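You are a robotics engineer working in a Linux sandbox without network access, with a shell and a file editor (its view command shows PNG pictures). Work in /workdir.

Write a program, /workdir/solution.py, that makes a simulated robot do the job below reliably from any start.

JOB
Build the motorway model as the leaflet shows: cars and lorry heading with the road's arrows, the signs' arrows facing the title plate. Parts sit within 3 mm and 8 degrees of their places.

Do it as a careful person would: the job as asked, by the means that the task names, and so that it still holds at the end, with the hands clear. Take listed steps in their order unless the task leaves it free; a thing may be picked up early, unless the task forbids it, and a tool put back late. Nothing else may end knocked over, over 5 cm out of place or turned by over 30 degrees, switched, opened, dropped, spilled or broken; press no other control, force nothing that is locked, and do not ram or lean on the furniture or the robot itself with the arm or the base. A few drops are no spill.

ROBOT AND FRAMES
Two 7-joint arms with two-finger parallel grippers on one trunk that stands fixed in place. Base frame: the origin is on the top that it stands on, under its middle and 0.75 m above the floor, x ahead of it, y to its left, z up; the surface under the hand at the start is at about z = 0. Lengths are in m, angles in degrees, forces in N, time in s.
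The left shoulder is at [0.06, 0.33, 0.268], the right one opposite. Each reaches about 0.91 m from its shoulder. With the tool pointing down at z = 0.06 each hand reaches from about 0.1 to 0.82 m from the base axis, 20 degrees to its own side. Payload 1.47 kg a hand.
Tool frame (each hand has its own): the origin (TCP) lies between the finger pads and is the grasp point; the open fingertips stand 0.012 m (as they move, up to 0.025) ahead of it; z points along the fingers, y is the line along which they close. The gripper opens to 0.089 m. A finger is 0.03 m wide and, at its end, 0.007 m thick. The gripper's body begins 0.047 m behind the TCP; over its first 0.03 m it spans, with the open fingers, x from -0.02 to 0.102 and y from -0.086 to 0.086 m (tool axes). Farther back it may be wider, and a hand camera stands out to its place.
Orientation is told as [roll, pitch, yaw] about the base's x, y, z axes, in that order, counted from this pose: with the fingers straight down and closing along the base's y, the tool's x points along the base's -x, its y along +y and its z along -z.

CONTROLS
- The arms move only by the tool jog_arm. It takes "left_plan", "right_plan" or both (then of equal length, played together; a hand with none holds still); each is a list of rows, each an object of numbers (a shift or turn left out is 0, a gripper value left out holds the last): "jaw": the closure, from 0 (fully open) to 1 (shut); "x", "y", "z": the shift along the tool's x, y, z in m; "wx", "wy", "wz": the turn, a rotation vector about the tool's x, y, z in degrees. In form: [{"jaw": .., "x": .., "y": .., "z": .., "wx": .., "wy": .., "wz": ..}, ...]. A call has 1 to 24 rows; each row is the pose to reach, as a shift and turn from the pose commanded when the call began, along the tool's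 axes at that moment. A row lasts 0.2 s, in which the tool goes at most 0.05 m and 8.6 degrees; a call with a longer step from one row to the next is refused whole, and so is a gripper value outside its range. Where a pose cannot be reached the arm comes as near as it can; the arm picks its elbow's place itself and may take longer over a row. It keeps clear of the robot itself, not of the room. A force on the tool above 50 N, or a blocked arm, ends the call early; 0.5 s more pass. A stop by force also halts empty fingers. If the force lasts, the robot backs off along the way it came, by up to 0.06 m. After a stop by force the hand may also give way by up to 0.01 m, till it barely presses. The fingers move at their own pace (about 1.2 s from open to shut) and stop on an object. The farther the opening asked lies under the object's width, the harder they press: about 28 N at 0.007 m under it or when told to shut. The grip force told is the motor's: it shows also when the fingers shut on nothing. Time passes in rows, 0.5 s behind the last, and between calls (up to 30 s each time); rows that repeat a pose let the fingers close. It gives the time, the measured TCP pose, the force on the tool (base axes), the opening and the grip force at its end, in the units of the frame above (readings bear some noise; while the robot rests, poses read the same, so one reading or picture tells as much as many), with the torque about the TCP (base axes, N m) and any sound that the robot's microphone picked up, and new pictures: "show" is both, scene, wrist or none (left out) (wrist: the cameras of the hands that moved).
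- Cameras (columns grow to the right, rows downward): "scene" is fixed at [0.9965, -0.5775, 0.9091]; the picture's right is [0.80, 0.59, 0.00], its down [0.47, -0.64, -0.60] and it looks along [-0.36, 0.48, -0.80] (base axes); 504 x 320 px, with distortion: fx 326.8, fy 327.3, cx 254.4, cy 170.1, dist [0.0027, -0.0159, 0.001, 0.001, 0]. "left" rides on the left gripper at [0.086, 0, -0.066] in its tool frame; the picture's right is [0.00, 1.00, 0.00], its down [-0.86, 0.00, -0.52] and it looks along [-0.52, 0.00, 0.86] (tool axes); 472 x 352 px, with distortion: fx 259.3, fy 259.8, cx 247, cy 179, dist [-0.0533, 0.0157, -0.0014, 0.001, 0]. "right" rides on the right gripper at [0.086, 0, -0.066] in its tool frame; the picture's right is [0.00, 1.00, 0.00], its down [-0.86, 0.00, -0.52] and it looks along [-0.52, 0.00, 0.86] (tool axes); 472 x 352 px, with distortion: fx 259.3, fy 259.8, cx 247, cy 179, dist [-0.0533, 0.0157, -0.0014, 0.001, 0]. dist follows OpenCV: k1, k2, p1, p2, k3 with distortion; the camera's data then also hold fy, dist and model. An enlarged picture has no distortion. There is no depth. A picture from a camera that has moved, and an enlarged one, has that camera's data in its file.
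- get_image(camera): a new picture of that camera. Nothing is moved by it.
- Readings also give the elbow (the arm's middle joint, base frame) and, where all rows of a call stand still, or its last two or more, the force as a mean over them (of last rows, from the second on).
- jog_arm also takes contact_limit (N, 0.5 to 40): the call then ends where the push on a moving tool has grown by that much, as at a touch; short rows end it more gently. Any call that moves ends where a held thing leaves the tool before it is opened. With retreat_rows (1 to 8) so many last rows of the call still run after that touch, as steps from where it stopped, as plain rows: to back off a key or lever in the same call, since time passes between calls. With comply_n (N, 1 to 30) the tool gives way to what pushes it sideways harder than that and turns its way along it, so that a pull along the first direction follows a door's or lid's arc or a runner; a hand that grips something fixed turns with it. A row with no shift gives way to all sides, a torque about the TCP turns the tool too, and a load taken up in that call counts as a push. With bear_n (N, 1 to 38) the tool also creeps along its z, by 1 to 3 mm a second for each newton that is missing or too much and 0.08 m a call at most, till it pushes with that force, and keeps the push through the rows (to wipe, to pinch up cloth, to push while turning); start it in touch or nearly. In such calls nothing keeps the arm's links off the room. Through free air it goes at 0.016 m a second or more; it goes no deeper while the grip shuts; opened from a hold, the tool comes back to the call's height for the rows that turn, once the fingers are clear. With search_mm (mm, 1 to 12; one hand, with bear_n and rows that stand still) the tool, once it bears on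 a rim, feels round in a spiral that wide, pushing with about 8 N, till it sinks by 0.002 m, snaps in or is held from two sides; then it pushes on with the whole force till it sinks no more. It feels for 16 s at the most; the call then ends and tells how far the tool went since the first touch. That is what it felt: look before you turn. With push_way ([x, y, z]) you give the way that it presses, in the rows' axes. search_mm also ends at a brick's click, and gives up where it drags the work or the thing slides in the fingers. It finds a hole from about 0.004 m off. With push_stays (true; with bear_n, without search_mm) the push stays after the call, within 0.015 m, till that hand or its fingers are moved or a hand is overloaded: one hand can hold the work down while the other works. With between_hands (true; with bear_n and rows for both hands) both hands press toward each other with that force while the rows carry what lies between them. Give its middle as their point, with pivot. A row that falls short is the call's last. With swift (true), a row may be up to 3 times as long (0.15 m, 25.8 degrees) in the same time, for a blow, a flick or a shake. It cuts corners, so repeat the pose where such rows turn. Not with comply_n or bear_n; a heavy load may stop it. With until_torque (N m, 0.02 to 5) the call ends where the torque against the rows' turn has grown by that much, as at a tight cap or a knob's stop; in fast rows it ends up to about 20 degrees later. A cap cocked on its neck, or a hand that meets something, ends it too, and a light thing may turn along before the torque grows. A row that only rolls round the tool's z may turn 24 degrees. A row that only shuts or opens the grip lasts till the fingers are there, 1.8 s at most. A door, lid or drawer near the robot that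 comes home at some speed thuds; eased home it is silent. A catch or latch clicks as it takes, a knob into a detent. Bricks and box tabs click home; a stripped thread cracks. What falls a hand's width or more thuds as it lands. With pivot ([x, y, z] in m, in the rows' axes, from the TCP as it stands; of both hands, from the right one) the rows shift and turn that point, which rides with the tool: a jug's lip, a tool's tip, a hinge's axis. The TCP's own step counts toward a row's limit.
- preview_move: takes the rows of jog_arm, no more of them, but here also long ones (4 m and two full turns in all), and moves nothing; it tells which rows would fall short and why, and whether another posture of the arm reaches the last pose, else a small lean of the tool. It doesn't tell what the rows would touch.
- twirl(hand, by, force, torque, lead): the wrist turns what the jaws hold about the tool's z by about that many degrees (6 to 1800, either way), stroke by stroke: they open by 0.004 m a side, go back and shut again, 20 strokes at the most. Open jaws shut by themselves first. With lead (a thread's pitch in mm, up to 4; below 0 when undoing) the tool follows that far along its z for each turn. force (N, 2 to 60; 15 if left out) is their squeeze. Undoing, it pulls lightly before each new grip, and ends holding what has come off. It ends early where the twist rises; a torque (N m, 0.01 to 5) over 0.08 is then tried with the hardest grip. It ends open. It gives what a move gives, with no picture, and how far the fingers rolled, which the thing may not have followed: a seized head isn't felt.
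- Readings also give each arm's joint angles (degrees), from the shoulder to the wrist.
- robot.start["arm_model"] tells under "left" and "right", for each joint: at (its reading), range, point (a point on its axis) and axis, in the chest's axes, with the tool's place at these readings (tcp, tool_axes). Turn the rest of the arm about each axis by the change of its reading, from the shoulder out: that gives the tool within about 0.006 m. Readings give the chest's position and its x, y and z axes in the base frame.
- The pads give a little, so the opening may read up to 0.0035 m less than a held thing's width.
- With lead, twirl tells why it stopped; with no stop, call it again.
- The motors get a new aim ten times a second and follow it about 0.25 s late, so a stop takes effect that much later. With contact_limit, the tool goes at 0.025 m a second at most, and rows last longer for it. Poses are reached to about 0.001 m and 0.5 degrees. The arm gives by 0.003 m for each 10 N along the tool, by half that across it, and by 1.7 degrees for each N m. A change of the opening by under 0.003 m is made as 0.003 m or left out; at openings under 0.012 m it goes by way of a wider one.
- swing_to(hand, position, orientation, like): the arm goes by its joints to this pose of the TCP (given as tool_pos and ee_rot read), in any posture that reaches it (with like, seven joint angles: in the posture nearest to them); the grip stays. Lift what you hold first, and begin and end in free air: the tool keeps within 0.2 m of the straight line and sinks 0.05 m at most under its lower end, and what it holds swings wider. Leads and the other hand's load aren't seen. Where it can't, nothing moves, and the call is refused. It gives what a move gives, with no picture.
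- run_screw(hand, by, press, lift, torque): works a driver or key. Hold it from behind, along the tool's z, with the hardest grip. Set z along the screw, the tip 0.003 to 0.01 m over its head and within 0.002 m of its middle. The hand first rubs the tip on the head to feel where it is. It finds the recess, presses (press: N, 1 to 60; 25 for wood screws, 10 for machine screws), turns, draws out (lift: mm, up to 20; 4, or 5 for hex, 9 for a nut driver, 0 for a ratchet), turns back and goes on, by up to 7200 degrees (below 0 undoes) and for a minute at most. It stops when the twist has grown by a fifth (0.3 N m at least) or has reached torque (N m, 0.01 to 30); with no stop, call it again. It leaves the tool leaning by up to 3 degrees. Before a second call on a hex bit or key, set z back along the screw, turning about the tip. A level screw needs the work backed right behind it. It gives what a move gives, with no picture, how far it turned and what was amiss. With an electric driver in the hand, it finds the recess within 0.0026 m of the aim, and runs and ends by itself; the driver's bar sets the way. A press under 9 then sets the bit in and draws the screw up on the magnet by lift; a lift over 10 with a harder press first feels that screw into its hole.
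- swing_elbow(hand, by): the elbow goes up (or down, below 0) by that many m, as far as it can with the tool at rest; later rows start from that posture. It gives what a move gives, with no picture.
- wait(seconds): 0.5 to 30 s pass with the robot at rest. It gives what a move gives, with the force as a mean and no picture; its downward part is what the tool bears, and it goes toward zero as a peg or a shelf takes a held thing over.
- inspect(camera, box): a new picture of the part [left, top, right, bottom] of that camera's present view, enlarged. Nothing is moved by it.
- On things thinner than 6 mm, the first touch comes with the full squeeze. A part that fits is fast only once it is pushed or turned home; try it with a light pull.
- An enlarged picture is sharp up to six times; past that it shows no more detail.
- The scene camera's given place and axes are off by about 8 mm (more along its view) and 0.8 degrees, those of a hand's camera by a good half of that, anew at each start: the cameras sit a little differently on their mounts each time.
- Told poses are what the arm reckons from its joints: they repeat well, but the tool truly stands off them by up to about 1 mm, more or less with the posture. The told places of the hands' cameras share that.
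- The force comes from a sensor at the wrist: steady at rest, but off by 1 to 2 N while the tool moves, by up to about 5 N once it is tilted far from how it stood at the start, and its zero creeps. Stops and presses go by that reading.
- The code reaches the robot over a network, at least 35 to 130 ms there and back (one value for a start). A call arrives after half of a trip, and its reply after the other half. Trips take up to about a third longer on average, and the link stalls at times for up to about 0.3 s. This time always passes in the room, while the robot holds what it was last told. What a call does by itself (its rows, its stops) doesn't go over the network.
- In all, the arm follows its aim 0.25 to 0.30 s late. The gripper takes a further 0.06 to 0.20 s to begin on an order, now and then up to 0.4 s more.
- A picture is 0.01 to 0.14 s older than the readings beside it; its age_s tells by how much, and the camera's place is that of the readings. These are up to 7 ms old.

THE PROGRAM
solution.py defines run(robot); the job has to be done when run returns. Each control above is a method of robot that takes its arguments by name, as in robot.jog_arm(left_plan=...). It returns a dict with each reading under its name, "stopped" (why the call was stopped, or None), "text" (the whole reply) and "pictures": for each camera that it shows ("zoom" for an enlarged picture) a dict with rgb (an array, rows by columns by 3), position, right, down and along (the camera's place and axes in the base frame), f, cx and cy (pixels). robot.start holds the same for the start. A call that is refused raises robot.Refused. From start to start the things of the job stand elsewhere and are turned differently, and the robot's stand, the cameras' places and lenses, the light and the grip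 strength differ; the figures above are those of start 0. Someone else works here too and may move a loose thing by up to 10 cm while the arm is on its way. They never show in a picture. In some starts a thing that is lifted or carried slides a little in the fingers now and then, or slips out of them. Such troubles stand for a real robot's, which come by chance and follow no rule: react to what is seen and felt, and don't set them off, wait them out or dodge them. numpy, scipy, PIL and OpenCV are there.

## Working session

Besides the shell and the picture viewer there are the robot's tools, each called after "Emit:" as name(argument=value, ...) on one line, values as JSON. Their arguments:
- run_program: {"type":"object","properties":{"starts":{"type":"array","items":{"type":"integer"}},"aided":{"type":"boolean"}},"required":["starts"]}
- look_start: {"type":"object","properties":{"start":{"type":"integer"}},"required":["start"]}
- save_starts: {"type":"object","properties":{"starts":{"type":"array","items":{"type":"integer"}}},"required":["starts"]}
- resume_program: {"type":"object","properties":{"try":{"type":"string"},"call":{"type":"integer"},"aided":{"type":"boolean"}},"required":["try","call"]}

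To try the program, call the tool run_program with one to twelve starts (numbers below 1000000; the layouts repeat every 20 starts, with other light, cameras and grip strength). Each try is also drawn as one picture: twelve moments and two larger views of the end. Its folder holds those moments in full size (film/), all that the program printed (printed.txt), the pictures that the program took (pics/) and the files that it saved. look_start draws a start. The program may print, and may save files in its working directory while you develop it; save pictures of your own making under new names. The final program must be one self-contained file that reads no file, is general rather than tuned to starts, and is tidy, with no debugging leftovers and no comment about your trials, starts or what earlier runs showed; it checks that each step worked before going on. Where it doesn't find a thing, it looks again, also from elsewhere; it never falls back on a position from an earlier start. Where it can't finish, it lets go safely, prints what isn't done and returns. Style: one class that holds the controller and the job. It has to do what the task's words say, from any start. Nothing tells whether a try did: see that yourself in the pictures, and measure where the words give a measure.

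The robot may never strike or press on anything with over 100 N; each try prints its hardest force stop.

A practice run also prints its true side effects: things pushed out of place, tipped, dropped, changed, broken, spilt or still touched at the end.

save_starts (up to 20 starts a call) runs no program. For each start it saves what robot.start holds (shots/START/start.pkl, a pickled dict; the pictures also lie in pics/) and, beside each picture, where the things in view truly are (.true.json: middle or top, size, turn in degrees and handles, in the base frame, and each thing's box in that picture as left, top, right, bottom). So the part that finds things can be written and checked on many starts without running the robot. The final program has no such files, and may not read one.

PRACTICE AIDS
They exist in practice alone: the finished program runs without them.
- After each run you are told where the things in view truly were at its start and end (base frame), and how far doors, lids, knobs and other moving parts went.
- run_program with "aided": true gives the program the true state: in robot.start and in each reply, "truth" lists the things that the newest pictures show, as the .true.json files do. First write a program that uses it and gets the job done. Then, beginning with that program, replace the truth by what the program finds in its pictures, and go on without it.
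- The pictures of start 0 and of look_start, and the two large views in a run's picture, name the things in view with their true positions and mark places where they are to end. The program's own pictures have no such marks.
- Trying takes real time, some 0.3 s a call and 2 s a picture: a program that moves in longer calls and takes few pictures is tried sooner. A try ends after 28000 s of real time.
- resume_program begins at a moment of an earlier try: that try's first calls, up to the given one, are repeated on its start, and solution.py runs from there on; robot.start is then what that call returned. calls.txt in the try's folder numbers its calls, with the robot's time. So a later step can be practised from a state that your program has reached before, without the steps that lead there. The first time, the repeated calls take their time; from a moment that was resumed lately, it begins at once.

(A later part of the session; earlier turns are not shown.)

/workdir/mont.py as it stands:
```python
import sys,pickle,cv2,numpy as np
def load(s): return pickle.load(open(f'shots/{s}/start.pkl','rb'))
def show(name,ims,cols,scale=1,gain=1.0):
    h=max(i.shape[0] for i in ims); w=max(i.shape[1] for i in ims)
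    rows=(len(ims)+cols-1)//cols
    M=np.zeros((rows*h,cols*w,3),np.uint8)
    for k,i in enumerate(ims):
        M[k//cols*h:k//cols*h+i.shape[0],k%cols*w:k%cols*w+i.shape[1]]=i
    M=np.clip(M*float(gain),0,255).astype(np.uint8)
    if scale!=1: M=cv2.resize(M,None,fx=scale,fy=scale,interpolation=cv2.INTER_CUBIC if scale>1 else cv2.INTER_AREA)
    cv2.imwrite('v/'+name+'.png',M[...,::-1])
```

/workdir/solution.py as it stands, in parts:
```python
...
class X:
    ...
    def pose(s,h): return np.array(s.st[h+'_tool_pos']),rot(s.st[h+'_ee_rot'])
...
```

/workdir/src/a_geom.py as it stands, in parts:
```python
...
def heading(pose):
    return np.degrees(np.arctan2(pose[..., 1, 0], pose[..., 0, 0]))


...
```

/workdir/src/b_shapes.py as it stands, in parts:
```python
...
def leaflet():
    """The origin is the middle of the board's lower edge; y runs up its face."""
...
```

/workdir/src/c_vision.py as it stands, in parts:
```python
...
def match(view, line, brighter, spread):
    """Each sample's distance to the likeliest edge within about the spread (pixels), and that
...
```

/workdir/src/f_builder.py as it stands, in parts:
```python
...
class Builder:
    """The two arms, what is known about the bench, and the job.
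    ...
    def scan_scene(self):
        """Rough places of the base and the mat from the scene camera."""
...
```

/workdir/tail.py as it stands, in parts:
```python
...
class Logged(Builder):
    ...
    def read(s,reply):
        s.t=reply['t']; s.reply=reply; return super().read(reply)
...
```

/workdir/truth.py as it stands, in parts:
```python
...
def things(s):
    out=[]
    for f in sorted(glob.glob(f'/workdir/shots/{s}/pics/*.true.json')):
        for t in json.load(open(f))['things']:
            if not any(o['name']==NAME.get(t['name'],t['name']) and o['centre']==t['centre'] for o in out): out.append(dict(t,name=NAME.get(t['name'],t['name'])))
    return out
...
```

```bash
cd /workdir && cat tail.py fake.py dev.py truth.py
```

```text
import time, pickle, os
def _pp(T): return '(%.1f %.1f %.1f | %.1f %.1f %.1f)'%(*(T[:3,3]*1e3),*Rotation.from_matrix(T[:3,:3]).as_euler('xyz',degrees=True))
def _st(o): return '(%.1f %.1f %.1f | %.1f %.1f %.1f)'%(*(o[:3]*1e3),*np.degrees(o[3:]))
_best=best_fit; _last=[]
def best_fit(*a,**k):
    r=_best(*a,**k); _last.append(r); del _last[:-40]; return r
class Logged(Builder):
    save=False
    def read(s,reply):
        s.t=reply['t']; s.reply=reply; return super().read(reply)
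    def calibrate(s,view,found):
        super().calibrate(view,found); print(' cal',view.arm.name,'sup %.2f'%found.support,_pp(s.base.pose),_pp(view.arm.lens))
    def find_leaflet(s):
        super().find_leaflet(); print(' leaf %.2f'%_last[-1].score,_pp(s.leaflet.pose),'mat',_pp(s.mat.pose))
    def find(s,parts,views):
        t=time.time(); super().find(parts,views)
        print(' find %d views %.0fs:'%(len(views),time.time()-t),', '.join(p.name+(' -' if p.pose is None else ' %d,%d,%d/%d'%(*(middle_of(p.shape,p.pose)[:2]*1e3),heading(p.pose),np.degrees(np.arccos(min(p.pose[2,2],1))))) for p in parts))
    def identify(s,part):
        n=s.pictures; super().identify(part); print(' ident',part.name,s.pictures-n,'looks',_pp(part.pose))
    def plan(s,place):
        t=time.time(); m=super().plan(place)
        if not m.arm: return m
        tilt=lambda T:np.degrees(np.arccos(min(-T[2,2],1)))
        print('t%d p%d plan %s %s cost %.1f w%d tilt %d>%d %s %.1fs'%(s.t,s.pictures,m.part.name,m.arm.name,m.cost,m.width*1e3,tilt(m.part.pose@m.grip) if m.part.pose is not None else -1,tilt(m.goal@m.grip),'' if m.place else 'STAGE '+_pp(m.goal),time.time()-t)); return m
    def recheck(s,part,view):
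        P=part.pose
        try: super().recheck(part,view)
        finally: print(' recheck %.2f'%_last[-1].score,'-' if part.pose is None else _st(offset(P,part.pose)))
    def check_load(s,arm,view):
        H=arm.held
        try: super().check_load(arm,view)
        finally: print(' load w%.1f firm %.2f slid %.2f'%(arm.opening*1e3,_last[-2].score,_last[-1].score),_st(offset(H,arm.held)))
    def check_base(s,view):
        B=s.base.pose
        try: return super().check_base(view)
        finally: print(' base sup %.2f'%_last[-1].support,_st(offset(B,_last[-1].pose)))
    def check_seat(s,part,place,goal,view):
        try: super().check_seat(part,place,goal,view)
        finally: print(' seat %.2f'%_last[-1].score,_st(offset(goal,_last[-1].pose)))
#--run
from dev import *
import dev
from truth import things
from mont import load
import copy
COL={k:np.array(v[0],float) for k,v in PAINTS.items()}; COL['mat']=np.array([105.,88,68]); COL['table']=np.array([165.,175,188]); COL['white']=np.array([175.,185,190])
_build=dev.build
def keep(solids,marks=(),*a,**k):
    r=_build(solids,marks,*a,**k); r.solids=list(solids); r.marks=list(marks); return r
dev.build=keep
DIRS=unit(np.array([d for d in product((-1,0,1),repeat=3) if any(d)],float))
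def faces(shape):
    if not hasattr(shape,'faces'):
        shape.faces=[]
        for b in shape.solids:
            P=b.corners if b.rounding==0 else (b.corners[:,None]+b.rounding*DIRS).reshape(-1,3)
            h=ConvexHull(P); shape.faces.append((P[h.simplices],h.equations[:,:3],b.colour))
    return shape.faces
def render(items,cam,f,c,size,rng):
    S=2; im=np.zeros((size[1]*S,size[0]*S,3),np.uint8)+110; back=inverse(cam); L=unit(np.array([.3,.4,1]))
    def poly(P,col):
        if (P[:,2]<.01).all(): return
        if (P[:,2]<.01).any():
            Q=[]
            for a,b in zip(P,np.roll(P,-1,0)):
                if a[2]>=.01: Q.append(a)
                if (a[2]>=.01)!=(b[2]>=.01): Q.append(a+(b-a)*(.01-a[2])/(b[2]-a[2]))
            P=np.array(Q)
        u=(P[:,:2]/P[:,2:]*f+c+.5)*S-.5
        if (u.max(0)<0).any() or (u.min(0)>np.array(size)*S).any(): return
        cen=u.mean(0); u=u-.35*np.sign(u-cen)*(np.abs(u-cen)>.5)
        cv2.fillPoly(im,[np.round(np.clip(u,-1e5,1e5)*16).astype(np.int32)],[float(x) for x in col],cv2.LINE_8,4)
    todo=[]
    for shape,pose,layer in items:
        T=back@pose; d0=np.linalg.norm(middle_of(shape,T))
        for k,(tri,n,col) in enumerate(faces(shape)):
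            lay=layer if layer>=9 or k==0 else 9
            todo.append((lay,-np.linalg.norm(carry(T,tri.reshape(-1,3).mean(0)[None])) if lay==9 and layer<9 else -d0,carry(pose,tri.reshape(-1,3))[:,2].mean(),len(todo),shape,T,pose,k))
    for lay,_,_,_,shape,T,pose,k in sorted(todo,key=lambda t:t[:4]):
        tri,n,col=shape.faces[k]; P=carry(T,tri.reshape(-1,3)).reshape(-1,3,3); nn=n@T[:3,:3].T
        sh=.72+.38*(n@pose[:3,:3].T@L)
        for j in np.flatnonzero((nn*P[:,0]).sum(1)<0): poly(P[j],COL[col]*sh[j])
        for m in shape.marks:
            if not inside(shape.planes[k],m.corners.mean(0)[None],.6*MM)[0]: continue
            C=m.corners
            if len(C)==2: a=np.cross(unit(C[1]-C[0]),m.normal)*.9*MM; C=np.array([C[0]+a,C[1]+a,C[1]-a,C[0]-a])
            Q=carry(T,C)
            if (T[:3,:3]@m.normal)@Q[0]<0: poly(Q,COL[m.colour]*(.72+.38*(pose[:3,:3]@m.normal@L))*(1.3 if m.colour=='grey' else 1))
    im=cv2.resize(im,size,interpolation=cv2.INTER_AREA).astype(np.float32)
    return np.clip(cv2.GaussianBlur(im,(0,0),.5)+rng.normal(0,1.5,im.shape),0,255).astype(np.uint8)
class Refused(Exception): pass
class Fake:
    Refused=Refused
    def __init__(s,k,trouble=0,seed=0):
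        s.rng=rng=np.random.default_rng(k+100*seed); s.trouble=trouble; st=load(k); s.K=dev.kit(); s.t=0; s.npic=0; s.ncall=0; s.events=[]
        T=things(k); B=[t for t in T if t['name']=='base'][0]
        sy=-.3 if k in(4,8,14,15,17,18) else {6:-.05,7:.05,13:-.05,19:-.05}.get(k,0); sx=-.05*(k==19)
        s.base=shift(*B['centre'][:2],.022)@turn('z',B['yaw']); s.mat=shift(.522+sx,sy,.006)
        s.sh=dict(base=dev.model_base(dev.base_pegs()),mat=dev.work_mat(),leaf=dev.leaflet(),table=keep([block('table',900,2400,(-30,0))],(),50,100),pegs=keep(dev.base_pegs()))
        s.leaf=shift(.22+sx+rng.uniform(-.03,.03),sy+rng.uniform(-.08,.0),0)@turn('z',90+rng.uniform(-8,8))@resting(s.sh['leaf'],turn('x',60)); s.table=shift(.27+sx,0,0)
        s.rack=np.array([[(.05+sx,-.75+sy,0),(.275+sx,-.45+sy,.28)],[(.48+sx,-.74+sy,0),(.62+sx,-.6+sy,.04)]])
        s.parts=[]
        for t in T:
            if t['name'] not in s.K: continue
            kd=s.K[t['name']]; c=np.array(t['centre'])
            R=turn('z',t['yaw'])@(kd.rests[1] if t['tilt']>60 else np.eye(4))
            if 1<t['tilt']<60:
                d=c[:2]-s.mat[:2,3]; ax=np.argmax(np.abs(d)-[.16,.44]); R=turn('yx'[ax],t['tilt']*np.sign(d[ax])*(1,-1)[ax])@R
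            P=frame(c-middle_of(kd.shape,R))@R
            if not 1<t['tilt']<60: P[2,3]+=s.floor(c[None])[0]-carry(P,kd.shape.corners)[:,2].min()
            s.parts.append(Record(name=t['name'],kind=kd,shape=kd.shape,pose=P,home=None))
        for n in ['beam','blue sign','green sign','orange sign']+['lamp']*(2-sum(p.name=='lamp' for p in s.parts)):
            kd=s.K[n]
            while True:
                c=np.array([rng.uniform(.39,.47 if n=='beam' else .66)+sx,rng.uniform(-.42,-.17)+sy,.006]); P=frame(c)@turn('z',rng.uniform(0,360))
                if s.free(kd.shape,P,.025): break
            s.parts.append(Record(name=n,kind=kd,shape=kd.shape,pose=P,home=None))
        for n,kd in s.K.items():
            if 'sign' in n: kd.shape.marks.append(patch('white','-y',-1.5,oblong(0,27,4,18)))
            elif kd.mark or 'car' in n: kd.shape.marks.append(patch('dark','-z',0,oblong(0,0,6.7,16.7)))
        s.places=[Record(name=n,pose=shift(x*MM,y*MM,z*MM)@turn('z',a)) for step in STEPS for n,x,y,z,a in step]
        s.arms={h:arm_model(st,h) for h in HANDS}
        for a in s.arms.values():
            a.q=a.zero.copy(); a.pose=a.tool.copy(); a.w=.089; a.lens=nudged(np.eye(4),np.r_[rng.normal(0,.003,3),rng.normal(0,.005,3)]); a.load=None
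        s.st=st; s.start=dict(st,**s.reply(None)); s.start['pictures']=dict(st['pictures'],scene=s.pic('scene'))
    def free(s,shape,P,gap,but=None):
        c=carry(P,shape.cloud)
        return all(box_gap(carry(inverse(q),c),b).min()>gap for q,b in [(p.pose,p.shape.box) for p in s.parts if p is not but]+[(s.base,s.sh['base'].box),(s.leaf,LEAFLET_BULK),(np.eye(4),s.rack)])
    def floor(s,P):
        h=np.zeros(len(P))
        for T,half,z in((s.mat,(.16,.44),.006),(s.base,(.13,.13),.022)): h[(np.abs(carry(inverse(T),P)[:,:2])<half).all(1)]=z
        return h
    def reply(s,stopped):
        r=dict(stopped=stopped,t=s.t,text='',pictures={}); s.ncall+=1
        for h,a in s.arms.items():
            r.update({h+'_tool_pos':a.pose[:3,3].round(4).tolist(),h+'_ee_rot':Rotation.from_matrix((a.pose@DOWN)[:3,:3]).as_euler('xyz',degrees=True).round(1).tolist(),h+'_joint angles':np.degrees(a.q).round(1).tolist(),h+'_grip_width':a.w,h+'_ft_force':[0,0,0],h+'_moment':[0,0,0],h+'_gripper_force':0})
        return r
    def pic(s,h,box=None):
        p=s.st['pictures'][h]; size=p['rgb'].shape[1::-1]; f=p['f']; c=np.array([p['cx'],p['cy']]); s.npic+=1
        if box: z=size[0]/(box[2]-box[0]); f*=z; c=(c-box[:2])*z
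        told=camera_pose(p) if h=='scene' else s.arms[h].pose@s.arms[h].mount
        cam=told@(s.arms[h].lens if h!='scene' else nudged(np.eye(4),np.array([.005,-.005,.008,.008,-.008,.004])))
        it=[(s.sh['table'],s.table,0),(s.sh['mat'],s.mat,1),(s.sh['base'],s.base,2),(s.sh['leaf'],s.leaf,3)]+[(q.shape,q.pose,11 if h!='scene' and q is s.arms[h].load else 9) for q in s.parts]
        if h!='scene':
            w=s.arms[h].w/MM; tip=fingertip(w*MM)/MM
            it.append((keep([block('dark',30,sorted((k*w/2,k*(w/2+8))),(tip-50,tip)) for k in(1,-1)],(),30,50),s.arms[h].pose,10))
        return dict(rgb=render(it,cam,f,c,size,s.rng),f=f,cx=c[0],cy=c[1],position=told[:3,3],right=told[:3,0],down=told[:3,1],along=told[:3,2])
    def get_image(s,camera): return dict(s.reply(None),pictures={camera:s.pic(camera)})
    def inspect(s,camera,box): return dict(s.reply(None),pictures={'zoom':s.pic(camera,box)})
    def wait(s,seconds): s.t+=seconds; return s.reply(None)
    def note(s,txt):
        if txt not in s.events[-3:]: s.events.append(txt); print('   !!',txt)
    def seat_of(s,p):
        for pl in s.places:
            if pl.name!=p.name: continue
            for G in s.base@pl.pose@p.kind.turns:
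                o=offset(G,p.pose)
                if np.linalg.norm(o[:2])<.012 and o[2]<.02 and np.linalg.norm(o[3:])<.3:
                    e=np.linalg.norm((carry(p.pose,p.shape.box[0]*[.9,.9,0])-carry(G,p.shape.box[0]*[.9,.9,0]))[:,:2],axis=1).max() if p.name=='beam' else np.linalg.norm(o[:2])
                    return G,o[2],e,pl
        return None
    def step(s,a,q,pose,guard):
        a.q,a.pose=q,pose
        if a.load: a.load.pose=pose@a.held
        B=gripper(a.w); back=inverse(pose); pts=carry(pose,lattice(B))
        for p in s.parts:
            if p is not a.load and np.linalg.norm(p.pose[:3,3]-pose[:3,3])<.35:
                if gripper_gap(carry(back@p.pose,p.shape.cloud),B).min()==0: s.note('gripper hits '+p.name)
                if a.load and not s.seat_of(a.load) and overlap(a.load.shape,a.load.pose,p.shape,p.pose)>0: s.note('load hits '+p.name)
        if (pts[:,2]<s.floor(pts)).any(): s.note('gripper hits floor')
        if box_gap(carry(inverse(s.leaf),pts),LEAFLET_BULK).min()==0 or box_gap(carry(inverse(s.leaf),links(a,q[None])[0]),LEAFLET_BULK).min()<.04: s.note('hits leaflet')
        if box_gap(pts,s.rack).min()==0: s.note('hits rack/cloth')
        if a.load and guard:
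            st=s.seat_of(a.load); c=carry(a.load.pose,a.load.shape.corners)
            if st: return st[1]<(.004 if st[2]<.0016 else a.load.kind.peg_height)
            return (c[:,2]<s.floor(c)).any()
    def settle(s,p,rest=None):
        if rest is None:
            R=[r@t for r in p.kind.rests for t in p.kind.turns]+([r@t for r in p.kind.rests for t in p.kind.alike] if p.kind.mark else [])
            rest=max(R,key=lambda r:r[2,:3]@p.pose[2,:3]); up=Rotation.align_vectors([UP],[p.pose[:3,:3]@rest[2,:3]])[0].as_matrix(); rest=frame(axes=up@p.pose[:3,:3])
        m=middle_of(p.shape,p.pose); p.pose=shift(m[0],m[1],s.floor(m[None])[0])@resting(p.shape,rest)
    def disturb(s,a):
        r=s.rng
        if s.trouble and a.load and r.random()<.05*s.trouble:
            d=shift(r.normal(0,.003),0,abs(r.normal(0,.003)))@turn('y',r.normal(0,6)); a.held=d@a.held; a.load.pose=a.pose@a.held; print('   ~~ slide',pp(d))
        if s.trouble and a.load and r.random()<.03*s.trouble:
            p=a.load; a.load=None; a.w=0; P=p.pose
            while True:
                p.pose=shift(*r.normal(0,.06,2))@P; s.settle(p,turn('z',r.uniform(0,360))@p.kind.rests[r.integers(len(p.kind.rests))])
                if s.free(p.shape,p.pose,.005,p) and p.pose[0,3]<.7: break
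            print('   ~~ dropped',p.name,pp(p.pose)); return 'the held thing left the tool'
        L=[p for p in s.parts if p.home is None and all(p is not b.load for b in s.arms.values())]
        if s.trouble and L and not a.load and r.random()<.04*s.trouble:
            p=min(L,key=lambda p:np.linalg.norm(p.pose[:2,3]-a.pose[:2,3])); P=p.pose
            for _ in range(50):
                p.pose=shift(*r.uniform(-.07,.07,2))@P; s.settle(p)
                if s.free(p.shape,p.pose,.015,p) and p.pose[0,3]<.7: print('   ~~ moved',p.name,pp(p.pose)); break
            else: p.pose=P
    def swing_to(s,hand,position,orientation,like):
        a=s.arms[hand]; T=frame(position,Rotation.from_euler('xyz',orientation,degrees=True).as_matrix())@DOWN
        q,c=reach(a,T[None],np.radians(like)); 
        if not np.isfinite(c[0]): raise Refused('no')
        n=int(np.abs(q[0]-a.q).max()/.08)+2; s.t+=.8+np.degrees(np.abs(q[0]-a.q).max())/50; Q=np.linspace(a.q,q[0],n)
        for qq,P in zip(Q,forward(a,Q)[0]): s.step(a,qq,P,False)
        a.pose=T; return s.reply(s.disturb(a))
    def jog_arm(s,left_plan=None,right_plan=None,contact_limit=None,bear_n=None,search_mm=None,push_way=None,**kw):
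        a=s.arms['left' if left_plan else 'right']; rows=left_plan or right_plan; assert 1<=len(rows)<=24; T0=a.pose; s.t+=.5+.2*len(rows); prev=T0
        if bear_n:
            st=s.seat_of(a.load) if a.load else None
            if st and st[2]<(.0016 if not search_mm else .005):
                if search_mm: print('   search needed, off by %.1f'%(st[2]*1e3)); s.t+=5
                s.errs=getattr(s,'errs',[])+[st[2]*1e3]
                a.pose=shift(*(st[0][:3,3]-a.load.pose[:3,3]))@a.pose; a.load.pose=st[0]; a.held=inverse(a.pose)@st[0]; a.load.home=st[3]
            else: s.note('press missed')
            return s.reply(None)
        for r in rows:
            T=nudged(T0,np.array([r.get(k,0) for k in('x','y','z','wx','wy','wz')])*np.repeat([1,np.pi/180],3)); d,an=apart(prev,T); assert d<=.05 and an<=8.6,(d,an)
            if contact_limit: s.t+=max(d/.025-.2,0)
            if d+an>1e-6:
                S=in_steps(prev,[T],.001 if contact_limit and a.load else .01); Q,c=reach(a,S,a.q)
                if not np.isfinite(c).all(): s.note('jog falls short'); return s.reply(None)
                for q,P in zip(Q,S):
                    if s.step(a,q,P,contact_limit): return s.reply('touch')
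                if a.load: a.load.home=None
            prev=T
            if 'jaw' in r:
                w=.089*(1-r['jaw']); s.t+=1
                if w>a.w and a.load:
                    if a.load.home is None: s.settle(a.load)
                    a.load=None
                if w<a.w:
                    for p in s.parts:
                        c=carry(inverse(a.pose)@p.pose,p.shape.skin); c=c[(np.abs(c[:,0])<.015)&(np.abs(c[:,1])<a.w/2)&(c[:,2]<fingertip(a.w))&(c[:,2]>-.03)]
                        if len(c) and r['jaw']==1:
                            Ra=(inverse(a.pose)@p.pose)[:3,:3]; y=Ra[:,np.argmax(np.abs(Ra[1]))]; y=y*np.sign(y[1])
                            fix=frame(axes=Rotation.align_vectors([[0,1,0]],[y])[0].as_matrix()) if p.name!='tree' else np.eye(4); fix=frame(c.mean(0))@fix@frame(-c.mean(0)); c=carry(fix,c)
                            a.held=shift(y=-(c[:,1].max()+c[:,1].min())/2)@fix@inverse(a.pose)@p.pose; w=np.ptp(c[:,1])-.001; a.load=p; p.pose=a.pose@a.held; break
                a.w=max(w,0)
        return s.reply(None)
if __name__=='__main__':
    tr=float(sys.argv[2]) if len(sys.argv)>2 else 0; seed=int(sys.argv[3]) if len(sys.argv)>3 else 0
    for k in map(int,sys.argv[1].split(',')):
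        r=Fake(k,tr,seed); t=time.time(); exec(open('/workdir/tail.py').read().split('#--run')[0],dev.__dict__)
        b=dev.Logged(r); b.run()
        print('== layout',k,'home',sum(p.home is not None for p in r.parts),'robot t %.0f cpu %.0f pics %d calls %d'%(r.t,time.time()-t,r.npic,r.ncall),r.events,'errs',np.round(getattr(r,'errs',[]),1))
import sys,glob,pickle,time
for _f in sorted(glob.glob('/workdir/src/*.py')): exec(compile(open(_f).read(),_f,'exec'))
from mont import show
from geo import logs,lab,ortho,tri,onz
np.set_printoptions(precision=3,suppress=True,linewidth=170)
def overlay(view,items,gain=1.3,scale=1):
    im=np.clip(view.rgb*gain,0,255).astype(np.uint8)
    if scale!=1: im=cv2.resize(im,None,fx=scale,fy=scale,interpolation=cv2.INTER_CUBIC)
    for it in items:
        l=outline(it[0],it[1],view)
        for p in l.pixels: cv2.circle(im,tuple((((p+.5)*scale-.5)*16).astype(int)),10,(255,0,255),-1,cv2.LINE_AA,4)
    return im
def shapefit(fn,P,free,poses,obs,vtrust,ptrust=None,spreads=(2,1,.6,.4,.3,.25),quiet=False,pprior=3.0):
    """obs: list of [instance, view, correction(6)] ; returns P, poses"""
    P=dict(P); P0=dict(P); n=len(free); keys=list(poses); pose0=dict(poses); poses=dict(poses)
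    for sp in spreads:
        S=fn(P); D=[]
        for k in free:
            Q=dict(P); Q[k]+=0.003; S2=fn(Q)
            j=cKDTree(np.c_[S2.points,S2.out*2e-4]).query(np.c_[S.points,S.out*2e-4])[1]
            d=(S2.points[j]-S.points)/0.003; d[np.linalg.norm(d,axis=1)>0.012]=0
            D.append((d,(S2.rounding[j]-S.rounding)/0.003))
        N=n+6*len(keys)+6*len(obs); H=np.zeros((N,N)); g=np.zeros(N); sup=[]
        for m,(key,v,c) in enumerate(obs):
            T=nudged(poses[key],c); l=outline(S,T,v)
            if len(l.index)==0: sup.append(0); continue
            sc=max(sp*MM*np.median(l.gain),.9); gap,w=match(v,l,S.brighter[l.index],sc)
            sup.append(np.mean(w*np.exp(-.5*(gap/sc)**2)))
            w=w/(1+(gap/(.8*sc))**2)**2/sc**2
            J=np.zeros((len(gap),N))
            for a,(d,dr) in enumerate(D):
                J[:,a]=(l.slope[:,:3]*d[l.index]).sum(1)+dr[l.index]*np.where(l.rim,l.gain,(l.slope[:,:3]*S.out[l.index]).sum(1))
            a=n+6*keys.index(key); J[:,a:a+6]=l.slope; b=n+6*len(keys)+6*m; J[:,b:b+6]=l.slope
            H+=J.T@(J*w[:,None]); g+=J.T@(w*gap)
            H[b:b+6,b:b+6]+=vtrust; g[b:b+6]-=vtrust@c
        for m in range(len(obs)):
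            b=n+6*len(keys)+6*m; H[b:b+6,b:b+6]+=np.eye(6)
        for a,k in enumerate(free): H[a,a]+=pprior**-2; g[a]+=(P0[k]-P[k])*pprior**-2
        for m,k in enumerate(keys):
            a=n+6*m; W=(ptrust or {}).get(k,trust(5,5)); H[a:a+6,a:a+6]+=W; g[a:a+6]+=W@offset(poses[k],pose0[k])
        C=np.linalg.inv(H); x=C@g
        for a,k in enumerate(free): P[k]+=x[a]
        for m,k in enumerate(keys): poses[k]=nudged(poses[k],x[n+6*m:n+6*m+6])
        for m,o in enumerate(obs): o[2]=o[2]+x[n+6*len(keys)+6*m:][:6]
    if not quiet: print(', '.join('%s=%.2f(%.2f)'%(k,P[k],C[a,a]**.5) for a,k in enumerate(free))); print('support',np.array(sup))
    return P,poses
def pp(T): return '%s rot %s'%(T[:3,3]*1e3,Rotation.from_matrix(T[:3,:3]).as_euler('xyz',degrees=True))
_L=None
def calview(k,i):
    global _L
    _L=_L or logs(); e=_L[k][i]; v=develop(e['pic']); C=pickle.load(open('/workdir/cal.pkl','rb')).get((k,e['cam']),np.eye(4)); v.pose=v.told@C
    v.pic=dict(e['pic'],position=v.pose[:3,3],right=v.pose[:3,0],down=v.pose[:3,1],along=v.pose[:3,2]); return v
import json,glob,numpy as np
NAME={'model base':'base','model hedge':'hedge','white model car':'white car','yellow model car':'yellow car','red model car':'red car','model lorry':'lorry','model container':'container','model tree':'tree','gantry post':'post','model street lamp':'lamp'}
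def things(s):
    out=[]
    for f in sorted(glob.glob(f'/workdir/shots/{s}/pics/*.true.json')):
        for t in json.load(open(f))['things']:
            if not any(o['name']==NAME.get(t['name'],t['name']) and o['centre']==t['centre'] for o in out): out.append(dict(t,name=NAME.get(t['name'],t['name'])))
    return out
if __name__=='__main__':
    for s in range(20):
        T=things(s); print(s,len(T),' '.join('%s(%d,%d,%d%s)'%(t['name'][:2] if 'car' not in t['name'] else t['name'][0].upper(),t['centre'][0]*1e3,t['centre'][1]*1e3,t['yaw'],' T%d'%t['tilt'] if t['tilt']>1 else '') for t in T if t['name'] not in('lamp',)))
```

```bash
cd /workdir && export OMP_NUM_THREADS=1 OPENBLAS_NUM_THREADS=1 && (timeout 560 python3 -u fake.py 3 > f3.txt 2>&1 &) ; timeout 560 python3 -u fake.py 5 > f5.txt 2>&1; sleep 5; grep -v -E '^ (recheck|load|base|seat|cal)' f5.txt | cut -c1-260; echo; grep -v -E '^ (recheck|load|base|seat|cal)' f3.txt | cut -c1-260; df -h /workdir | tail -1
```

```text
 leaf 0.69 (315.3 -15.8 2.0 | 60.0 0.0 90.3) mat (529.3 18.7 6.0 | 0.0 0.0 -0.3)
 find 22 views 53s: hedge 408,328,-121/179, hedge 347,293,170/178, hedge 437,190,-94/88, white car -, yellow car 587,198,-33/0, red car 673,323,-122/0, lorry 399,409,72/0, container 554,409,121/179, tree 522,349,2/0, tree 647,202,1/0, tree 664,378,3/0, post 62
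   !! hits rack/cloth
 find 36 views 8s: white car 684,263,130/13
 ident hedge 2 looks (409.0 328.9 5.9 | -0.0 0.0 58.1)
 ident hedge 1 looks (348.1 293.9 0.1 | 0.0 -0.1 -9.8)
 ident hedge 1 looks (438.0 191.0 5.9 | 0.0 0.0 -80.9)
t133 p43 plan hedge left cost 0.9 w16 tilt 0>0  0.3s
The hedge is in place.
t155 p46 plan hedge left cost 1.0 w16 tilt 0>0  0.1s
The hedge is in place.
t178 p49 plan hedge left cost 1.8 w16 tilt 0>0  0.1s
   search needed, off by 2.3
The hedge is in place.
 ident white car 0 looks (682.0 262.9 5.6 | 11.7 -8.5 130.0)
t204 p52 plan white car left cost 1.3 w18 tilt 14>0  0.3s
The white car is in place.
 ident yellow car 0 looks (588.0 198.2 6.0 | 0.0 0.0 -34.1)
t228 p55 plan yellow car left cost 0.9 w18 tilt 0>0  0.2s
The yellow car is in place.
 ident red car 0 looks (674.0 323.1 6.1 | 0.2 0.4 -122.8)
t249 p58 plan red car left cost 1.3 w18 tilt 0>0  0.3s
The red car is in place.
 ident lorry 0 looks (398.9 409.9 6.0 | -0.0 -0.1 72.0)
t273 p61 plan lorry left cost 0.8 w24 tilt 0>0  0.4s
The lorry is in place.
 ident container 0 looks (553.9 409.9 5.9 | 0.0 0.0 -59.2)
t299 p64 plan container left cost 0.7 w23 tilt 0>0  0.3s
The container is in place.
 ident tree 0 looks (521.9 349.1 5.9 | 0.0 0.0 2.1)
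 ident tree 0 looks (648.0 202.1 6.0 | 0.0 0.0 -0.6)
 ident tree 0 looks (664.1 378.0 6.0 | 0.0 0.0 4.2)
t320 p67 plan tree left cost 0.2 w34 tilt 0>0  0.9s
The tree is in place.
t341 p70 plan tree left cost 0.3 w34 tilt 0>0  0.8s
The tree is in place.
t362 p73 plan tree left cost 0.2 w34 tilt 0>0  0.3s
The tree is in place.
 ident post 0 looks (621.0 -166.9 5.8 | -0.0 -0.0 8.5)
 ident post 0 looks (524.9 -376.9 6.0 | 0.0 0.0 18.8)
t382 p76 plan post left cost 0.8 w12 tilt 15>15  0.3s
The post is in place.
t406 p79 plan post right cost 1.3 w12 tilt 0>0  0.2s
The post is in place.
 ident beam 0 looks (413.1 -406.3 6.0 | -0.5 0.2 138.1)
t433 p82 plan beam right cost 0.7 w16 tilt 0>0  0.3s
The beam is in place.
 ident blue sign 1 looks (659.9 -256.8 5.9 | -0.0 -0.0 84.3)
t461 p86 plan blue sign right cost 0.5 w3 tilt 0>0  0.3s
The blue sign is in place.
 ident green sign 0 looks (507.6 -176.3 6.0 | -0.1 -0.1 -36.6)
t484 p89 plan green sign right cost 0.6 w3 tilt 0>0  0.3s
The green sign is in place.
 ident orange sign 0 looks (573.5 -202.4 5.8 | -0.0 0.0 82.0)
t508 p92 plan orange sign right cost 0.4 w3 tilt 0>0  0.3s
The orange sign is in place.
 ident lamp 0 looks (597.0 -389.7 6.0 | 0.0 -0.1 169.0)
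 ident lamp 0 looks (597.2 -315.1 5.9 | 0.0 0.1 151.1)
t528 p95 plan lamp right cost 1.1 w3 tilt 0>0  0.5s
The lamp is in place.
t549 p98 plan lamp right cost 0.4 w3 tilt 0>0  0.1s
The lamp is in place.
The model is built.
== layout 5 home 19 robot t 584 cpu 139 pics 103 calls 528 ['hits rack/cloth'] errs [0.2 0.3 2.3 0.7 0.3 0.2 0.  0.3 0.3 0.2 0.1 0.1 0.4 0.5 0.2 0.3 0.3 0.2 0.3]

 leaf 0.69 (279.6 -51.1 2.0 | 60.0 0.0 94.4) mat (531.0 -74.1 6.0 | 0.0 0.0 -0.1)
 find 23 views 54s: hedge 365,251,81/1, hedge 440,356,75/91, hedge 443,240,131/89, white car 602,451,82/6, yellow car 580,360,-97/0, red car 495,367,173/0, lorry 282,368,15/0, container 678,377,-108/179, tree 666,157,0/0, tree 517,244,2/0, tree 532,432,0/0, po
 ident hedge 2 looks (365.0 252.1 6.1 | 0.0 -1.1 81.9)
 ident hedge 1 looks (440.1 357.1 5.9 | -0.0 1.6 -116.0)
 ident hedge 0 looks (444.0 241.0 6.0 | -0.1 0.0 48.9)
t86 p27 plan hedge left cost 1.0 w16 tilt 0>0  0.4s
The hedge is in place.
t109 p30 plan hedge left cost 1.0 w16 tilt 1>0  0.1s
   search needed, off by 2.8
The hedge is in place.
t134 p33 plan hedge left cost 1.0 w16 tilt 1>0  0.1s
The hedge is in place.
 ident white car 1 looks (603.1 448.6 3.1 | -4.9 23.3 78.0)
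t160 p37 plan white car left cost 7.4 w44 tilt 7>29  0.9s
The white car is in place.
 ident yellow car 0 looks (580.0 360.0 6.0 | -0.2 -0.3 -97.1)
t188 p40 plan yellow car left cost 1.0 w18 tilt 0>0  0.2s
The yellow car is in place.
 ident red car 0 looks (494.9 367.1 6.0 | -0.1 -0.5 174.1)
t214 p44 plan red car left cost 1.4 w18 tilt 0>0  0.3s
The red car is in place.
 ident lorry 0 looks (281.9 369.0 -0.2 | 0.0 0.1 16.0)
t238 p47 plan lorry right cost 5.3 w24 tilt 15>15  0.7s
The lorry is in place.
 ident container 0 looks (679.1 377.1 5.9 | -0.1 0.2 71.2)
t269 p50 plan container left cost 2.0 w23 tilt 0>0  0.3s
The container is in place.
 ident tree 0 looks (667.2 157.1 5.9 | 0.2 -0.7 1.3)
 ident tree 0 looks (517.9 245.0 6.0 | -0.0 -0.0 2.2)
 ident tree 0 looks (533.0 432.9 6.0 | -0.0 -0.0 -0.4)
t297 p53 plan tree left cost 0.2 w34 tilt 0>0  0.7s
The tree is in place.
t318 p56 plan tree left cost 0.3 w34 tilt 0>0  0.5s
The tree is in place.
t339 p59 plan tree left cost 1.3 w34 tilt 14>15  0.5s
The tree is in place.
 ident post 0 looks (468.5 -488.0 12.3 | 179.9 83.7 172.0)
 ident post 0 looks (585.8 -491.2 2.4 | -0.3 -1.3 62.9)
t359 p62 plan post right cost 1.4 w12 tilt 1>0  0.4s
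The post is in place.
t389 p66 plan post right cost 9.2 w12 tilt 36>59  0.3s
The post is in place.
 ident beam 0 looks (436.1 -396.4 5.9 | 0.8 -0.0 156.0)
t413 p69 plan beam right cost 0.7 w16 tilt 0>0  0.3s
The beam is in place.
 ident blue sign 0 looks (420.8 -322.4 6.1 | 0.1 0.0 -173.8)
t440 p72 plan blue sign right cost 0.6 w3 tilt 0>0  0.4s
The blue sign is in place.
 ident green sign 1 looks (506.0 -273.2 6.1 | -0.1 -0.1 -94.7)
t470 p76 plan green sign right cost 0.7 w3 tilt 0>0  0.3s
   search needed, off by 4.1
The green sign is in place.
 ident orange sign 1 looks (630.9 -273.6 5.6 | -0.1 -0.1 170.0)
t503 p81 plan orange sign right cost 1.2 w3 tilt 15>15  0.3s
The orange sign is in place.
 ident lamp 0 looks (596.9 -315.0 6.0 | 0.0 0.0 151.1)
 ident lamp 0 looks (596.9 -389.9 5.9 | 0.1 -0.1 169.2)
t526 p84 plan lamp right cost 1.2 w3 tilt 0>0  1.0s
The lamp is in place.
t547 p87 plan lamp right cost 0.4 w3 tilt 0>0  0.1s
The lamp is in place.
The model is built.
== layout 3 home 19 robot t 581 cpu 127 pics 92 calls 502 [] errs [0.3 2.8 1.2 0.3 0.2 0.6 0.1 0.1 0.3 0.4 0.3 0.6 0.4 0.5 0.2 4.1 0.3 0.3 0.1]
/dev/vda        252G  1.5G   80G   2% /
```

```bash
cd /workdir && cat > mk.sh <<'EOF'
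#!/bin/bash
# mk.sh dev  -> with logging wrapper ; mk.sh -> final
cd /workdir
if [ "$1" = dev ]; then cat src/*.py tail.py devcfg.py > solution.py; else cat src/*.py > solution.py; fi
python3 -c "import ast,sys; ast.parse(open('solution.py').read())" && wc -l solution.py
EOF
chmod +x mk.sh
python3 - <<'EOF'
s=open('/workdir/tail.py').read().split('#--run')[0]
s+='''#--run
import re, traceback
class Spy:
    def __init__(s,robot):
        s.r=robot; s.start=robot.start; s.Refused=robot.Refused; s.n=0; s.f=open('dev_calls.txt','w'); s.b=None; s.truth={}; s.t0=time.time(); s.np=0
        os.makedirs('dev',exist_ok=True); pickle.dump(robot.start,open('dev/start.pkl','wb'))
    def __getattr__(s,name):
        def call(**k):
            s.n+=1; t=time.time(); a={q:v for q,v in k.items() if not q.endswith('_plan')}; h=k.get('hand') or k.get('camera')
            for q in HANDS:
                if q+'_plan' in k: h=q; a['rows']=len(k[q+'_plan']); a['last']={x:round(y,4) for x,y in k[q+'_plan'][-1].items()}
            for q in ('position','orientation','like','push_way','box'):
                if q in a: a[q]=np.round(a[q],3).tolist()
            try: r=getattr(s.r,name)(**k)
            except s.Refused as e:
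                print(s.n,name,a,'REFUSED',e,file=s.f,flush=True); print('  refused',name,e); raise
            h=h if h in HANDS else getattr(s,'h','left'); s.h=h
            print('%d t%.1f r%.0f+%.1f'%(s.n,r['t'],t-s.t0,time.time()-t),name,h,a,'->',r[h+'_tool_pos'],r[h+'_ee_rot'],'F',r[h+'_ft_force'],'M',r[h+'_moment'],'w',r[h+'_grip_width'],r[h+'_gripper_force'],'q',r[h+'_joint angles'],'STOP' if r['stopped'] else '',r['stopped'] or '',file=s.f,flush=True)
            extra=[l for l in r['text'].split('\\n') if not re.match(r'(left_|right_|t:|chest)',l)]
            if name not in('get_image','inspect') and extra: print('     TEXT',' | '.join(extra)[:700],file=s.f,flush=True)
            if r['stopped'] or 'bear_n' in k: print('  #%d'%s.n,name,{q:v for q,v in a.items() if q in('bear_n','search_mm','contact_limit')},'z %.1f'%(r[h+'_tool_pos'][2]*1e3),'F',r[h+'_ft_force'],'stop:',r['stopped'])
            if r.get('pictures') and s.b:
                b=s.b; key,p=next(iter(r['pictures'].items()))
                pickle.dump(dict(call=s.n,cam=h,pic=dict(p,rgb=cv2.imencode('.png',p['rgb'])[1]),truth=r.get('truth'),base=b.base.pose,mat=b.mat.pose,leaflet=b.leaflet.pose,
                    arms={a.name:dict(lens=a.lens,mount=a.mount,pose=a.pose,opening=a.opening,load=a.load and b.parts.index(a.load) if False else next((i for i,q in enumerate(b.parts) if q is a.load),None),held=getattr(a,'held',None)) for a in b.arms},
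                    parts=[(q.name,q.pose,bool(q.place)) for q in b.parts]),open('dev/%03d.pkl'%b.pictures,'wb'))
            return r
        return call
class Real(Logged):
    setbacks=0
    def attempt(s,step,*a):
        ok=super().attempt(step,*a); s.setbacks+=not ok
        if not getattr(s,'ending',0) and (s.setbacks>MAX_SETBACKS or time.time()-s.robot.t0>MAX_REAL): s.ending=1; raise RuntimeError('dev limit')
        return ok
    def work_on(s,place):
        print('-- call %d real %d'%(s.robot.n,time.time()-s.robot.t0)); super().work_on(place)
def run(robot):
    spy=Spy(robot); b=spy.b=Real(spy); k=int(re.search(r'start(\\d+)',os.getcwd()).group(1))
    if k in ONLY: b.places=[p for i,p in enumerate(b.places) if i in ONLY[k]]
    b.run(); print('END t %.0f real %.0f pictures %d setbacks %d'%(b.t,time.time()-spy.t0,b.pictures,b.setbacks))
'''
open('/workdir/tail.py','w').write(s)
EOF
cat > devcfg.py <<'EOF'
MAX_SETBACKS=7; MAX_REAL=1700
ONLY={5:[0,1,3,4,5,6,7,8],3:list(range(10,19))}
EOF
./mk.sh dev
cat > t_scene.py <<'EOF'
from dev import *
from truth import things
from mont import load
class R:
    Refused=KeyError
for k in range(20):
    r=R(); r.start=load(k); r.start.setdefault('stopped',None); b=Builder(r); t=time.time()
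    import dev
    o=dev.seek; sc=[]
    def sk(*a):
        f=o(*a); sc.append(f.score); return f
    dev.seek=sk
    try: b.scan_scene()
    except InterruptedError as e: print(k,e,sc); continue
    finally: dev.seek=o
    B=[t for t in things(k) if t['name']=='base'][0]
    print(k,np.round(sc,2),'base err',(b.base.pose[:2,3]-B['centre'][:2])*1e3,'%.1f'%((heading(b.base.pose)-B['yaw']+90)%180-90),'mat',b.mat.pose[:2,3]*1e3,'%.1f'%heading(b.mat.pose),'%.1fs'%(time.time()-t))
EOF
OMP_NUM_THREADS=1 python3 t_scene.py; python3 -c "
from mont import load
s=load(0); print(s.keys())"
```

```text
1870 solution.py
0 [0.47 0.64] base err [-3.39  5.31] -0.2 mat [520.165   4.206] 0.0 1.4s
1 [0.51 0.5 ] base err [12.186 -0.283] 0.5 mat [535.521   2.738] 0.7 1.5s
2 [0.53 0.33] base err [5.433 9.067] -0.0 mat [517.527  44.919] 0.8 1.7s
3 [0.53 0.58] base err [-32.288 -11.504] 0.6 mat [493.7   -14.337] 0.5 1.4s
4 [0.59 0.55] base err [ -3.654 -17.48 ] -0.2 mat [ 521.758 -315.082] -0.1 1.1s
5 [0.6  0.57] base err [-1.632  7.994] -0.2 mat [522.057  10.357] -0.2 1.2s
6 [0.53 0.52] base err [5.969 4.829] -0.4 mat [528.846 -45.599] -0.4 1.3s
7 [0.57 0.5 ] base err [-3.354  4.982] -0.2 mat [518.47   55.517] -0.2 1.3s
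8 [0.56 0.55] base err [  2.921 -10.169] 0.3 mat [ 526.22  -307.959] 0.2 1.3s
9 [0.45 0.52] base err [-4.645  5.886] -0.7 mat [520.045   2.732] -0.3 1.6s
10 [0.58 0.6 ] base err [-3.371 -0.517] 1.0 mat [519.01  -0.09] 0.8 1.3s
11 [0.58 0.46] base err [ 0.996 -9.079] 0.7 mat [527.64    6.128] 0.7 1.5s
12 [0.55 0.58] base err [-8.826 10.429] -0.1 mat [514.315   9.598] 0.2 1.4s
13 [0.53 0.52] base err [-17.641  -1.406] -0.7 mat [507.214 -47.781] -0.8 1.6s
14 [0.54 0.57] base err [-22.439   8.195] -1.0 mat [ 502.368 -288.48 ] -1.0 1.2s
15 [0.51 0.52] base err [-0.756 -4.754] -0.3 mat [ 524.171 -305.725] 0.0 1.5s
16 [0.56 0.55] base err [10.148 -5.365] -0.2 mat [534.272  -6.148] -0.1 1.5s
17 [0.52 0.51] base err [-7.521 -4.194] -0.2 mat [ 516.711 -306.692] -0.0 1.7s
18 [0.46 0.51] base err [ 10.651 -11.786] 0.7 mat [ 533.079 -310.478] 0.9 1.9s
19 [0.53 0.52] base err [-5.916  9.165] -0.7 mat [466.241 -41.066] -0.5 1.6s
dict_keys(['stopped', 'text', 't', 'left_tool_pos', 'left_ee_rot', 'left_ft_force', 'left_moment', 'left_grip_width', 'left_gripper_force', 'left_joint angles', 'left_elbow', 'right_tool_pos', 'right_ee_rot', 'right_ft_force', 'right_moment', 'right_grip_width', 'right_gripper_force', 'right_joint angles', 'right_elbow', 'chest position', 'chest axes', 'pictures', 'arm_model'])
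```

```bash
cd /workdir && mkdir -p fk && rm -rf snap && mkdir snap && cp -r src fake.py dev.py tail.py snap/ && export OMP_NUM_THREADS=1 OPENBLAS_NUM_THREADS=1 && (nohup nice -n 19 bash -c 'for k in 0 4 1 6 16 15 18 19 8 10 14 17 2 7; do timeout 900 python3 -u fake.py $k > fk/$k.txt 2>&1; done' >/dev/null 2>&1 &)
```

```text
(no output)
```

Emit:
run_program(starts=[5,3], aided=true)

```text
start 5: the program crashed; ended at 12 s after 6 calls; force stops 0; side effects: none; picture: runs/006_start5/film.png
truly, at the start (base frame, m): model base middle [0.502, 0.0, 0.018], turned 90.0 degrees; model hedge middle [0.438, 0.191, 0.014], turned -81.0 degrees; model hedge middle [0.348, 0.294, 0.008], turned 170.0 degrees; model hedge middle [0.409, 0.329, 0.014], turned 58.0 degrees; white model car middle [0.684, 0.263, 0.014], turned 131.0 degrees; yellow model car middle [0.588, 0.198, 0.014], turned -34.0 degrees; red model car middle [0.674, 0.323, 0.014], turned -123.0 degrees; model lorry middle [0.399, 0.41, 0.024], turned 72.0 degrees; model container middle [0.554, 0.41, 0.019], turned 121.0 degrees; model tree middle [0.648, 0.202, 0.034], turned 90.0 degrees; model tree middle [0.522, 0.349, 0.034], turned 152.0 degrees; model tree middle [0.664, 0.378, 0.034], turned 64.0 degrees; gantry post middle [0.621, -0.167, 0.044], turned -172.0 degrees; model street lamp middle [0.597, -0.315, 0.051], turned 151.0 degrees; gantry post middle [0.525, -0.377, 0.044], turned -71.0 degrees; model street lamp middle [0.597, -0.39, 0.051], turned 169.0 degrees
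truly, at the end (base frame, m): model base middle [0.502, 0.0, 0.018], turned 90.0 degrees; model hedge middle [0.438, 0.191, 0.014], turned -81.0 degrees; model hedge middle [0.348, 0.294, 0.008], turned 170.0 degrees; model hedge middle [0.409, 0.329, 0.014], turned 58.0 degrees; white model car middle [0.684, 0.263, 0.014], turned 131.0 degrees; yellow model car middle [0.588, 0.198, 0.014], turned -34.0 degrees; red model car middle [0.674, 0.323, 0.014], turned -123.0 degrees; model lorry middle [0.399, 0.41, 0.024], turned 72.0 degrees; model container middle [0.554, 0.41, 0.019], turned 121.0 degrees; model tree middle [0.648, 0.202, 0.034], turned 90.0 degrees; model tree middle [0.522, 0.349, 0.034], turned 152.0 degrees; model tree middle [0.664, 0.378, 0.034], turned 64.0 degrees; gantry post middle [0.621, -0.167, 0.044], turned -172.0 degrees; model street lamp middle [0.597, -0.315, 0.051], turned 151.0 degrees; gantry post middle [0.525, -0.377, 0.044], turned -71.0 degrees; model street lamp middle [0.597, -0.39, 0.051], turned 169.0 degrees
Traceback (most recent call last):
  File "solution.py", line 1868, in run
    b.run(); print('END t %.0f real %.0f pictures %d setbacks %d'%(b.t,time.time()-spy.t0,b.pictures,b.setbacks))
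    ~~~~~^^
  File "solution.py", line 1032, in run
    self.get_bearings()
    ~~~~~~~~~~~~~~~~~^^
  File "solution.py", line 1329, in get_bearings
    self.insist(self.find_leaflet)
    ~~~~~~~~~~~^^^^^^^^^^^^^^^^^^^
  File "solution.py", line 1051, in insist
    if not any(self.attempt(step, *arguments) for _ in range(4)):
           ~~~^^^^^^^^^^^^^^^^^^^^^^^^^^^^^^^^^^^^^^^^^^^^^^^^^^
  File "solution.py", line 1051, in <genexpr>
    if not any(self.attempt(step, *arguments) for _ in range(4)):
               ~~~~~~~~~~~~^^^^^^^^^^^^^^^^^^
  File "solution.py", line 1860, in attempt
    ok=super().attempt(step,*a); s.setbacks+=not ok
  File "solution.py", line 1044, in attempt
    step(*arguments)
    ~~~~^^^^^^^^^^^^
  File "solution.py", line 1803, in find_leaflet
    super().find_leaflet(); print(' leaf %.2f'%_last[-1].score,_pp(s.leaflet.pose),'mat',_pp(s.mat.pose))
    ~~~~~~~~~~~~~~~~~~~~^^
  File "solution.py", line 1354, in find_leaflet
    view = self.look(self.arms, tools, 3 * tools[:, 0, 0] ** 3 * -1 + self.likeness(tools), 1.0)
  File "solution.py", line 1324, in look
    return self.picture(arms[which], zoom)
           ~~~~~~~~~~~~^^^^^^^^^^^^^^^^^^^
  File "solution.py", line 1297, in picture
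    self.robot.get_image(camera=arm.name))
    ~~~~~~~~~~~~~~~~~~~~^^^^^^^^^^^^^^^^^
  File "solution.py", line 1846, in call
    print('%d t%.1f r%.0f+%.1f'%(s.n,r['t'],t-s.t0,time.time()-t),name,h,a,'->',r[h+'_tool_pos'],r[h+'_ee_rot'],'F',r[h+'_ft_force'],'M',r[h+'_moment'],'w',r[h+'_grip_width'],r[h+'_gripper_force'],'q',r[h+'_joint angles'],'STOP' if r['stopped'] else '',r['stopped'] or '',file=s.f,flush=True)
                                     ~^^^^^
KeyError: 't'

start 3: the program crashed; ended at 11 s after 5 calls; force stops 0; side effects: none; picture: runs/006_start3/film.png
truly, at the start (base frame, m): model base middle [0.502, 0.0, 0.018], turned 90.0 degrees; model hedge middle [0.44, 0.357, 0.014], turned -116.0 degrees; model hedge middle [0.365, 0.252, 0.014], turned -98.0 degrees; model hedge middle [0.444, 0.241, 0.014], turned 49.0 degrees; white model car middle [0.603, 0.452, 0.011], turned 79.0 degrees; yellow model car middle [0.58, 0.36, 0.014], turned -97.0 degrees; red model car middle [0.495, 0.367, 0.014], turned 174.0 degrees; model lorry middle [0.282, 0.369, 0.018], turned 16.0 degrees; model container middle [0.679, 0.377, 0.019], turned 71.0 degrees; model tree middle [0.518, 0.245, 0.034], turned -88.0 degrees; model tree middle [0.533, 0.433, 0.034], turned 90.0 degrees; model tree middle [0.667, 0.157, 0.034], turned -179.0 degrees; gantry post middle [0.585, -0.492, 0.038], turned -117.0 degrees; model street lamp middle [0.597, -0.315, 0.051], turned 151.0 degrees; gantry post middle [0.506, -0.492, 0.009], turned -6.0 degrees; model street lamp middle [0.597, -0.39, 0.051], turned 169.0 degrees
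truly, at the end (base frame, m): model base middle [0.502, 0.0, 0.018], turned 90.0 degrees; model hedge middle [0.44, 0.357, 0.014], turned -116.0 degrees; model hedge middle [0.365, 0.252, 0.014], turned -98.0 degrees; model hedge middle [0.444, 0.241, 0.014], turned 49.0 degrees; white model car middle [0.603, 0.452, 0.011], turned 79.0 degrees; yellow model car middle [0.58, 0.36, 0.014], turned -97.0 degrees; red model car middle [0.495, 0.367, 0.014], turned 174.0 degrees; model lorry middle [0.282, 0.369, 0.018], turned 16.0 degrees; model container middle [0.679, 0.377, 0.019], turned 71.0 degrees; model tree middle [0.518, 0.245, 0.034], turned -88.0 degrees; model tree middle [0.533, 0.433, 0.034], turned 90.0 degrees; model tree middle [0.667, 0.157, 0.034], turned -179.0 degrees; gantry post middle [0.585, -0.492, 0.038], turned -117.0 degrees; model street lamp middle [0.597, -0.315, 0.051], turned 151.0 degrees; gantry post middle [0.506, -0.492, 0.009], turned -6.0 degrees; model street lamp middle [0.597, -0.39, 0.051], turned 169.0 degrees
Traceback (most recent call last):
  File "solution.py", line 1868, in run
    b.run(); print('END t %.0f real %.0f pictures %d setbacks %d'%(b.t,time.time()-spy.t0,b.pictures,b.setbacks))
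    ~~~~~^^
  File "solution.py", line 1032, in run
    self.get_bearings()
    ~~~~~~~~~~~~~~~~~^^
  File "solution.py", line 1329, in get_bearings
    self.insist(self.find_leaflet)
    ~~~~~~~~~~~^^^^^^^^^^^^^^^^^^^
  File "solution.py", line 1051, in insist
    if not any(self.attempt(step, *arguments) for _ in range(4)):
           ~~~^^^^^^^^^^^^^^^^^^^^^^^^^^^^^^^^^^^^^^^^^^^^^^^^^^
  File "solution.py", line 1051, in <genexpr>
    if not any(self.attempt(step, *arguments) for _ in range(4)):
               ~~~~~~~~~~~~^^^^^^^^^^^^^^^^^^
  File "solution.py", line 1860, in attempt
    ok=super().attempt(step,*a); s.setbacks+=not ok
  File "solution.py", line 1044, in attempt
    step(*arguments)
    ~~~~^^^^^^^^^^^^
  File "solution.py", line 1803, in find_leaflet
    super().find_leaflet(); print(' leaf %.2f'%_last[-1].score,_pp(s.leaflet.pose),'mat',_pp(s.mat.pose))
    ~~~~~~~~~~~~~~~~~~~~^^
  File "solution.py", line 1354, in find_leaflet
    view = self.look(self.arms, tools, 3 * tools[:, 0, 0] ** 3 * -1 + self.likeness(tools), 1.0)
  File "solution.py", line 1324, in look
    return self.picture(arms[which], zoom)
           ~~~~~~~~~~~~^^^^^^^^^^^^^^^^^^^
  File "solution.py", line 1297, in picture
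    self.robot.get_image(camera=arm.name))
    ~~~~~~~~~~~~~~~~~~~~^^^^^^^^^^^^^^^^^
  File "solution.py", line 1846, in call
    print('%d t%.1f r%.0f+%.1f'%(s.n,r['t'],t-s.t0,time.time()-t),name,h,a,'->',r[h+'_tool_pos'],r[h+'_ee_rot'],'F',r[h+'_ft_force'],'M',r[h+'_moment'],'w',r[h+'_grip_width'],r[h+'_gripper_force'],'q',r[h+'_joint angles'],'STOP' if r['stopped'] else '',r['stopped'] or '',file=s.f,flush=True)
                                     ~^^^^^
KeyError: 't'
```

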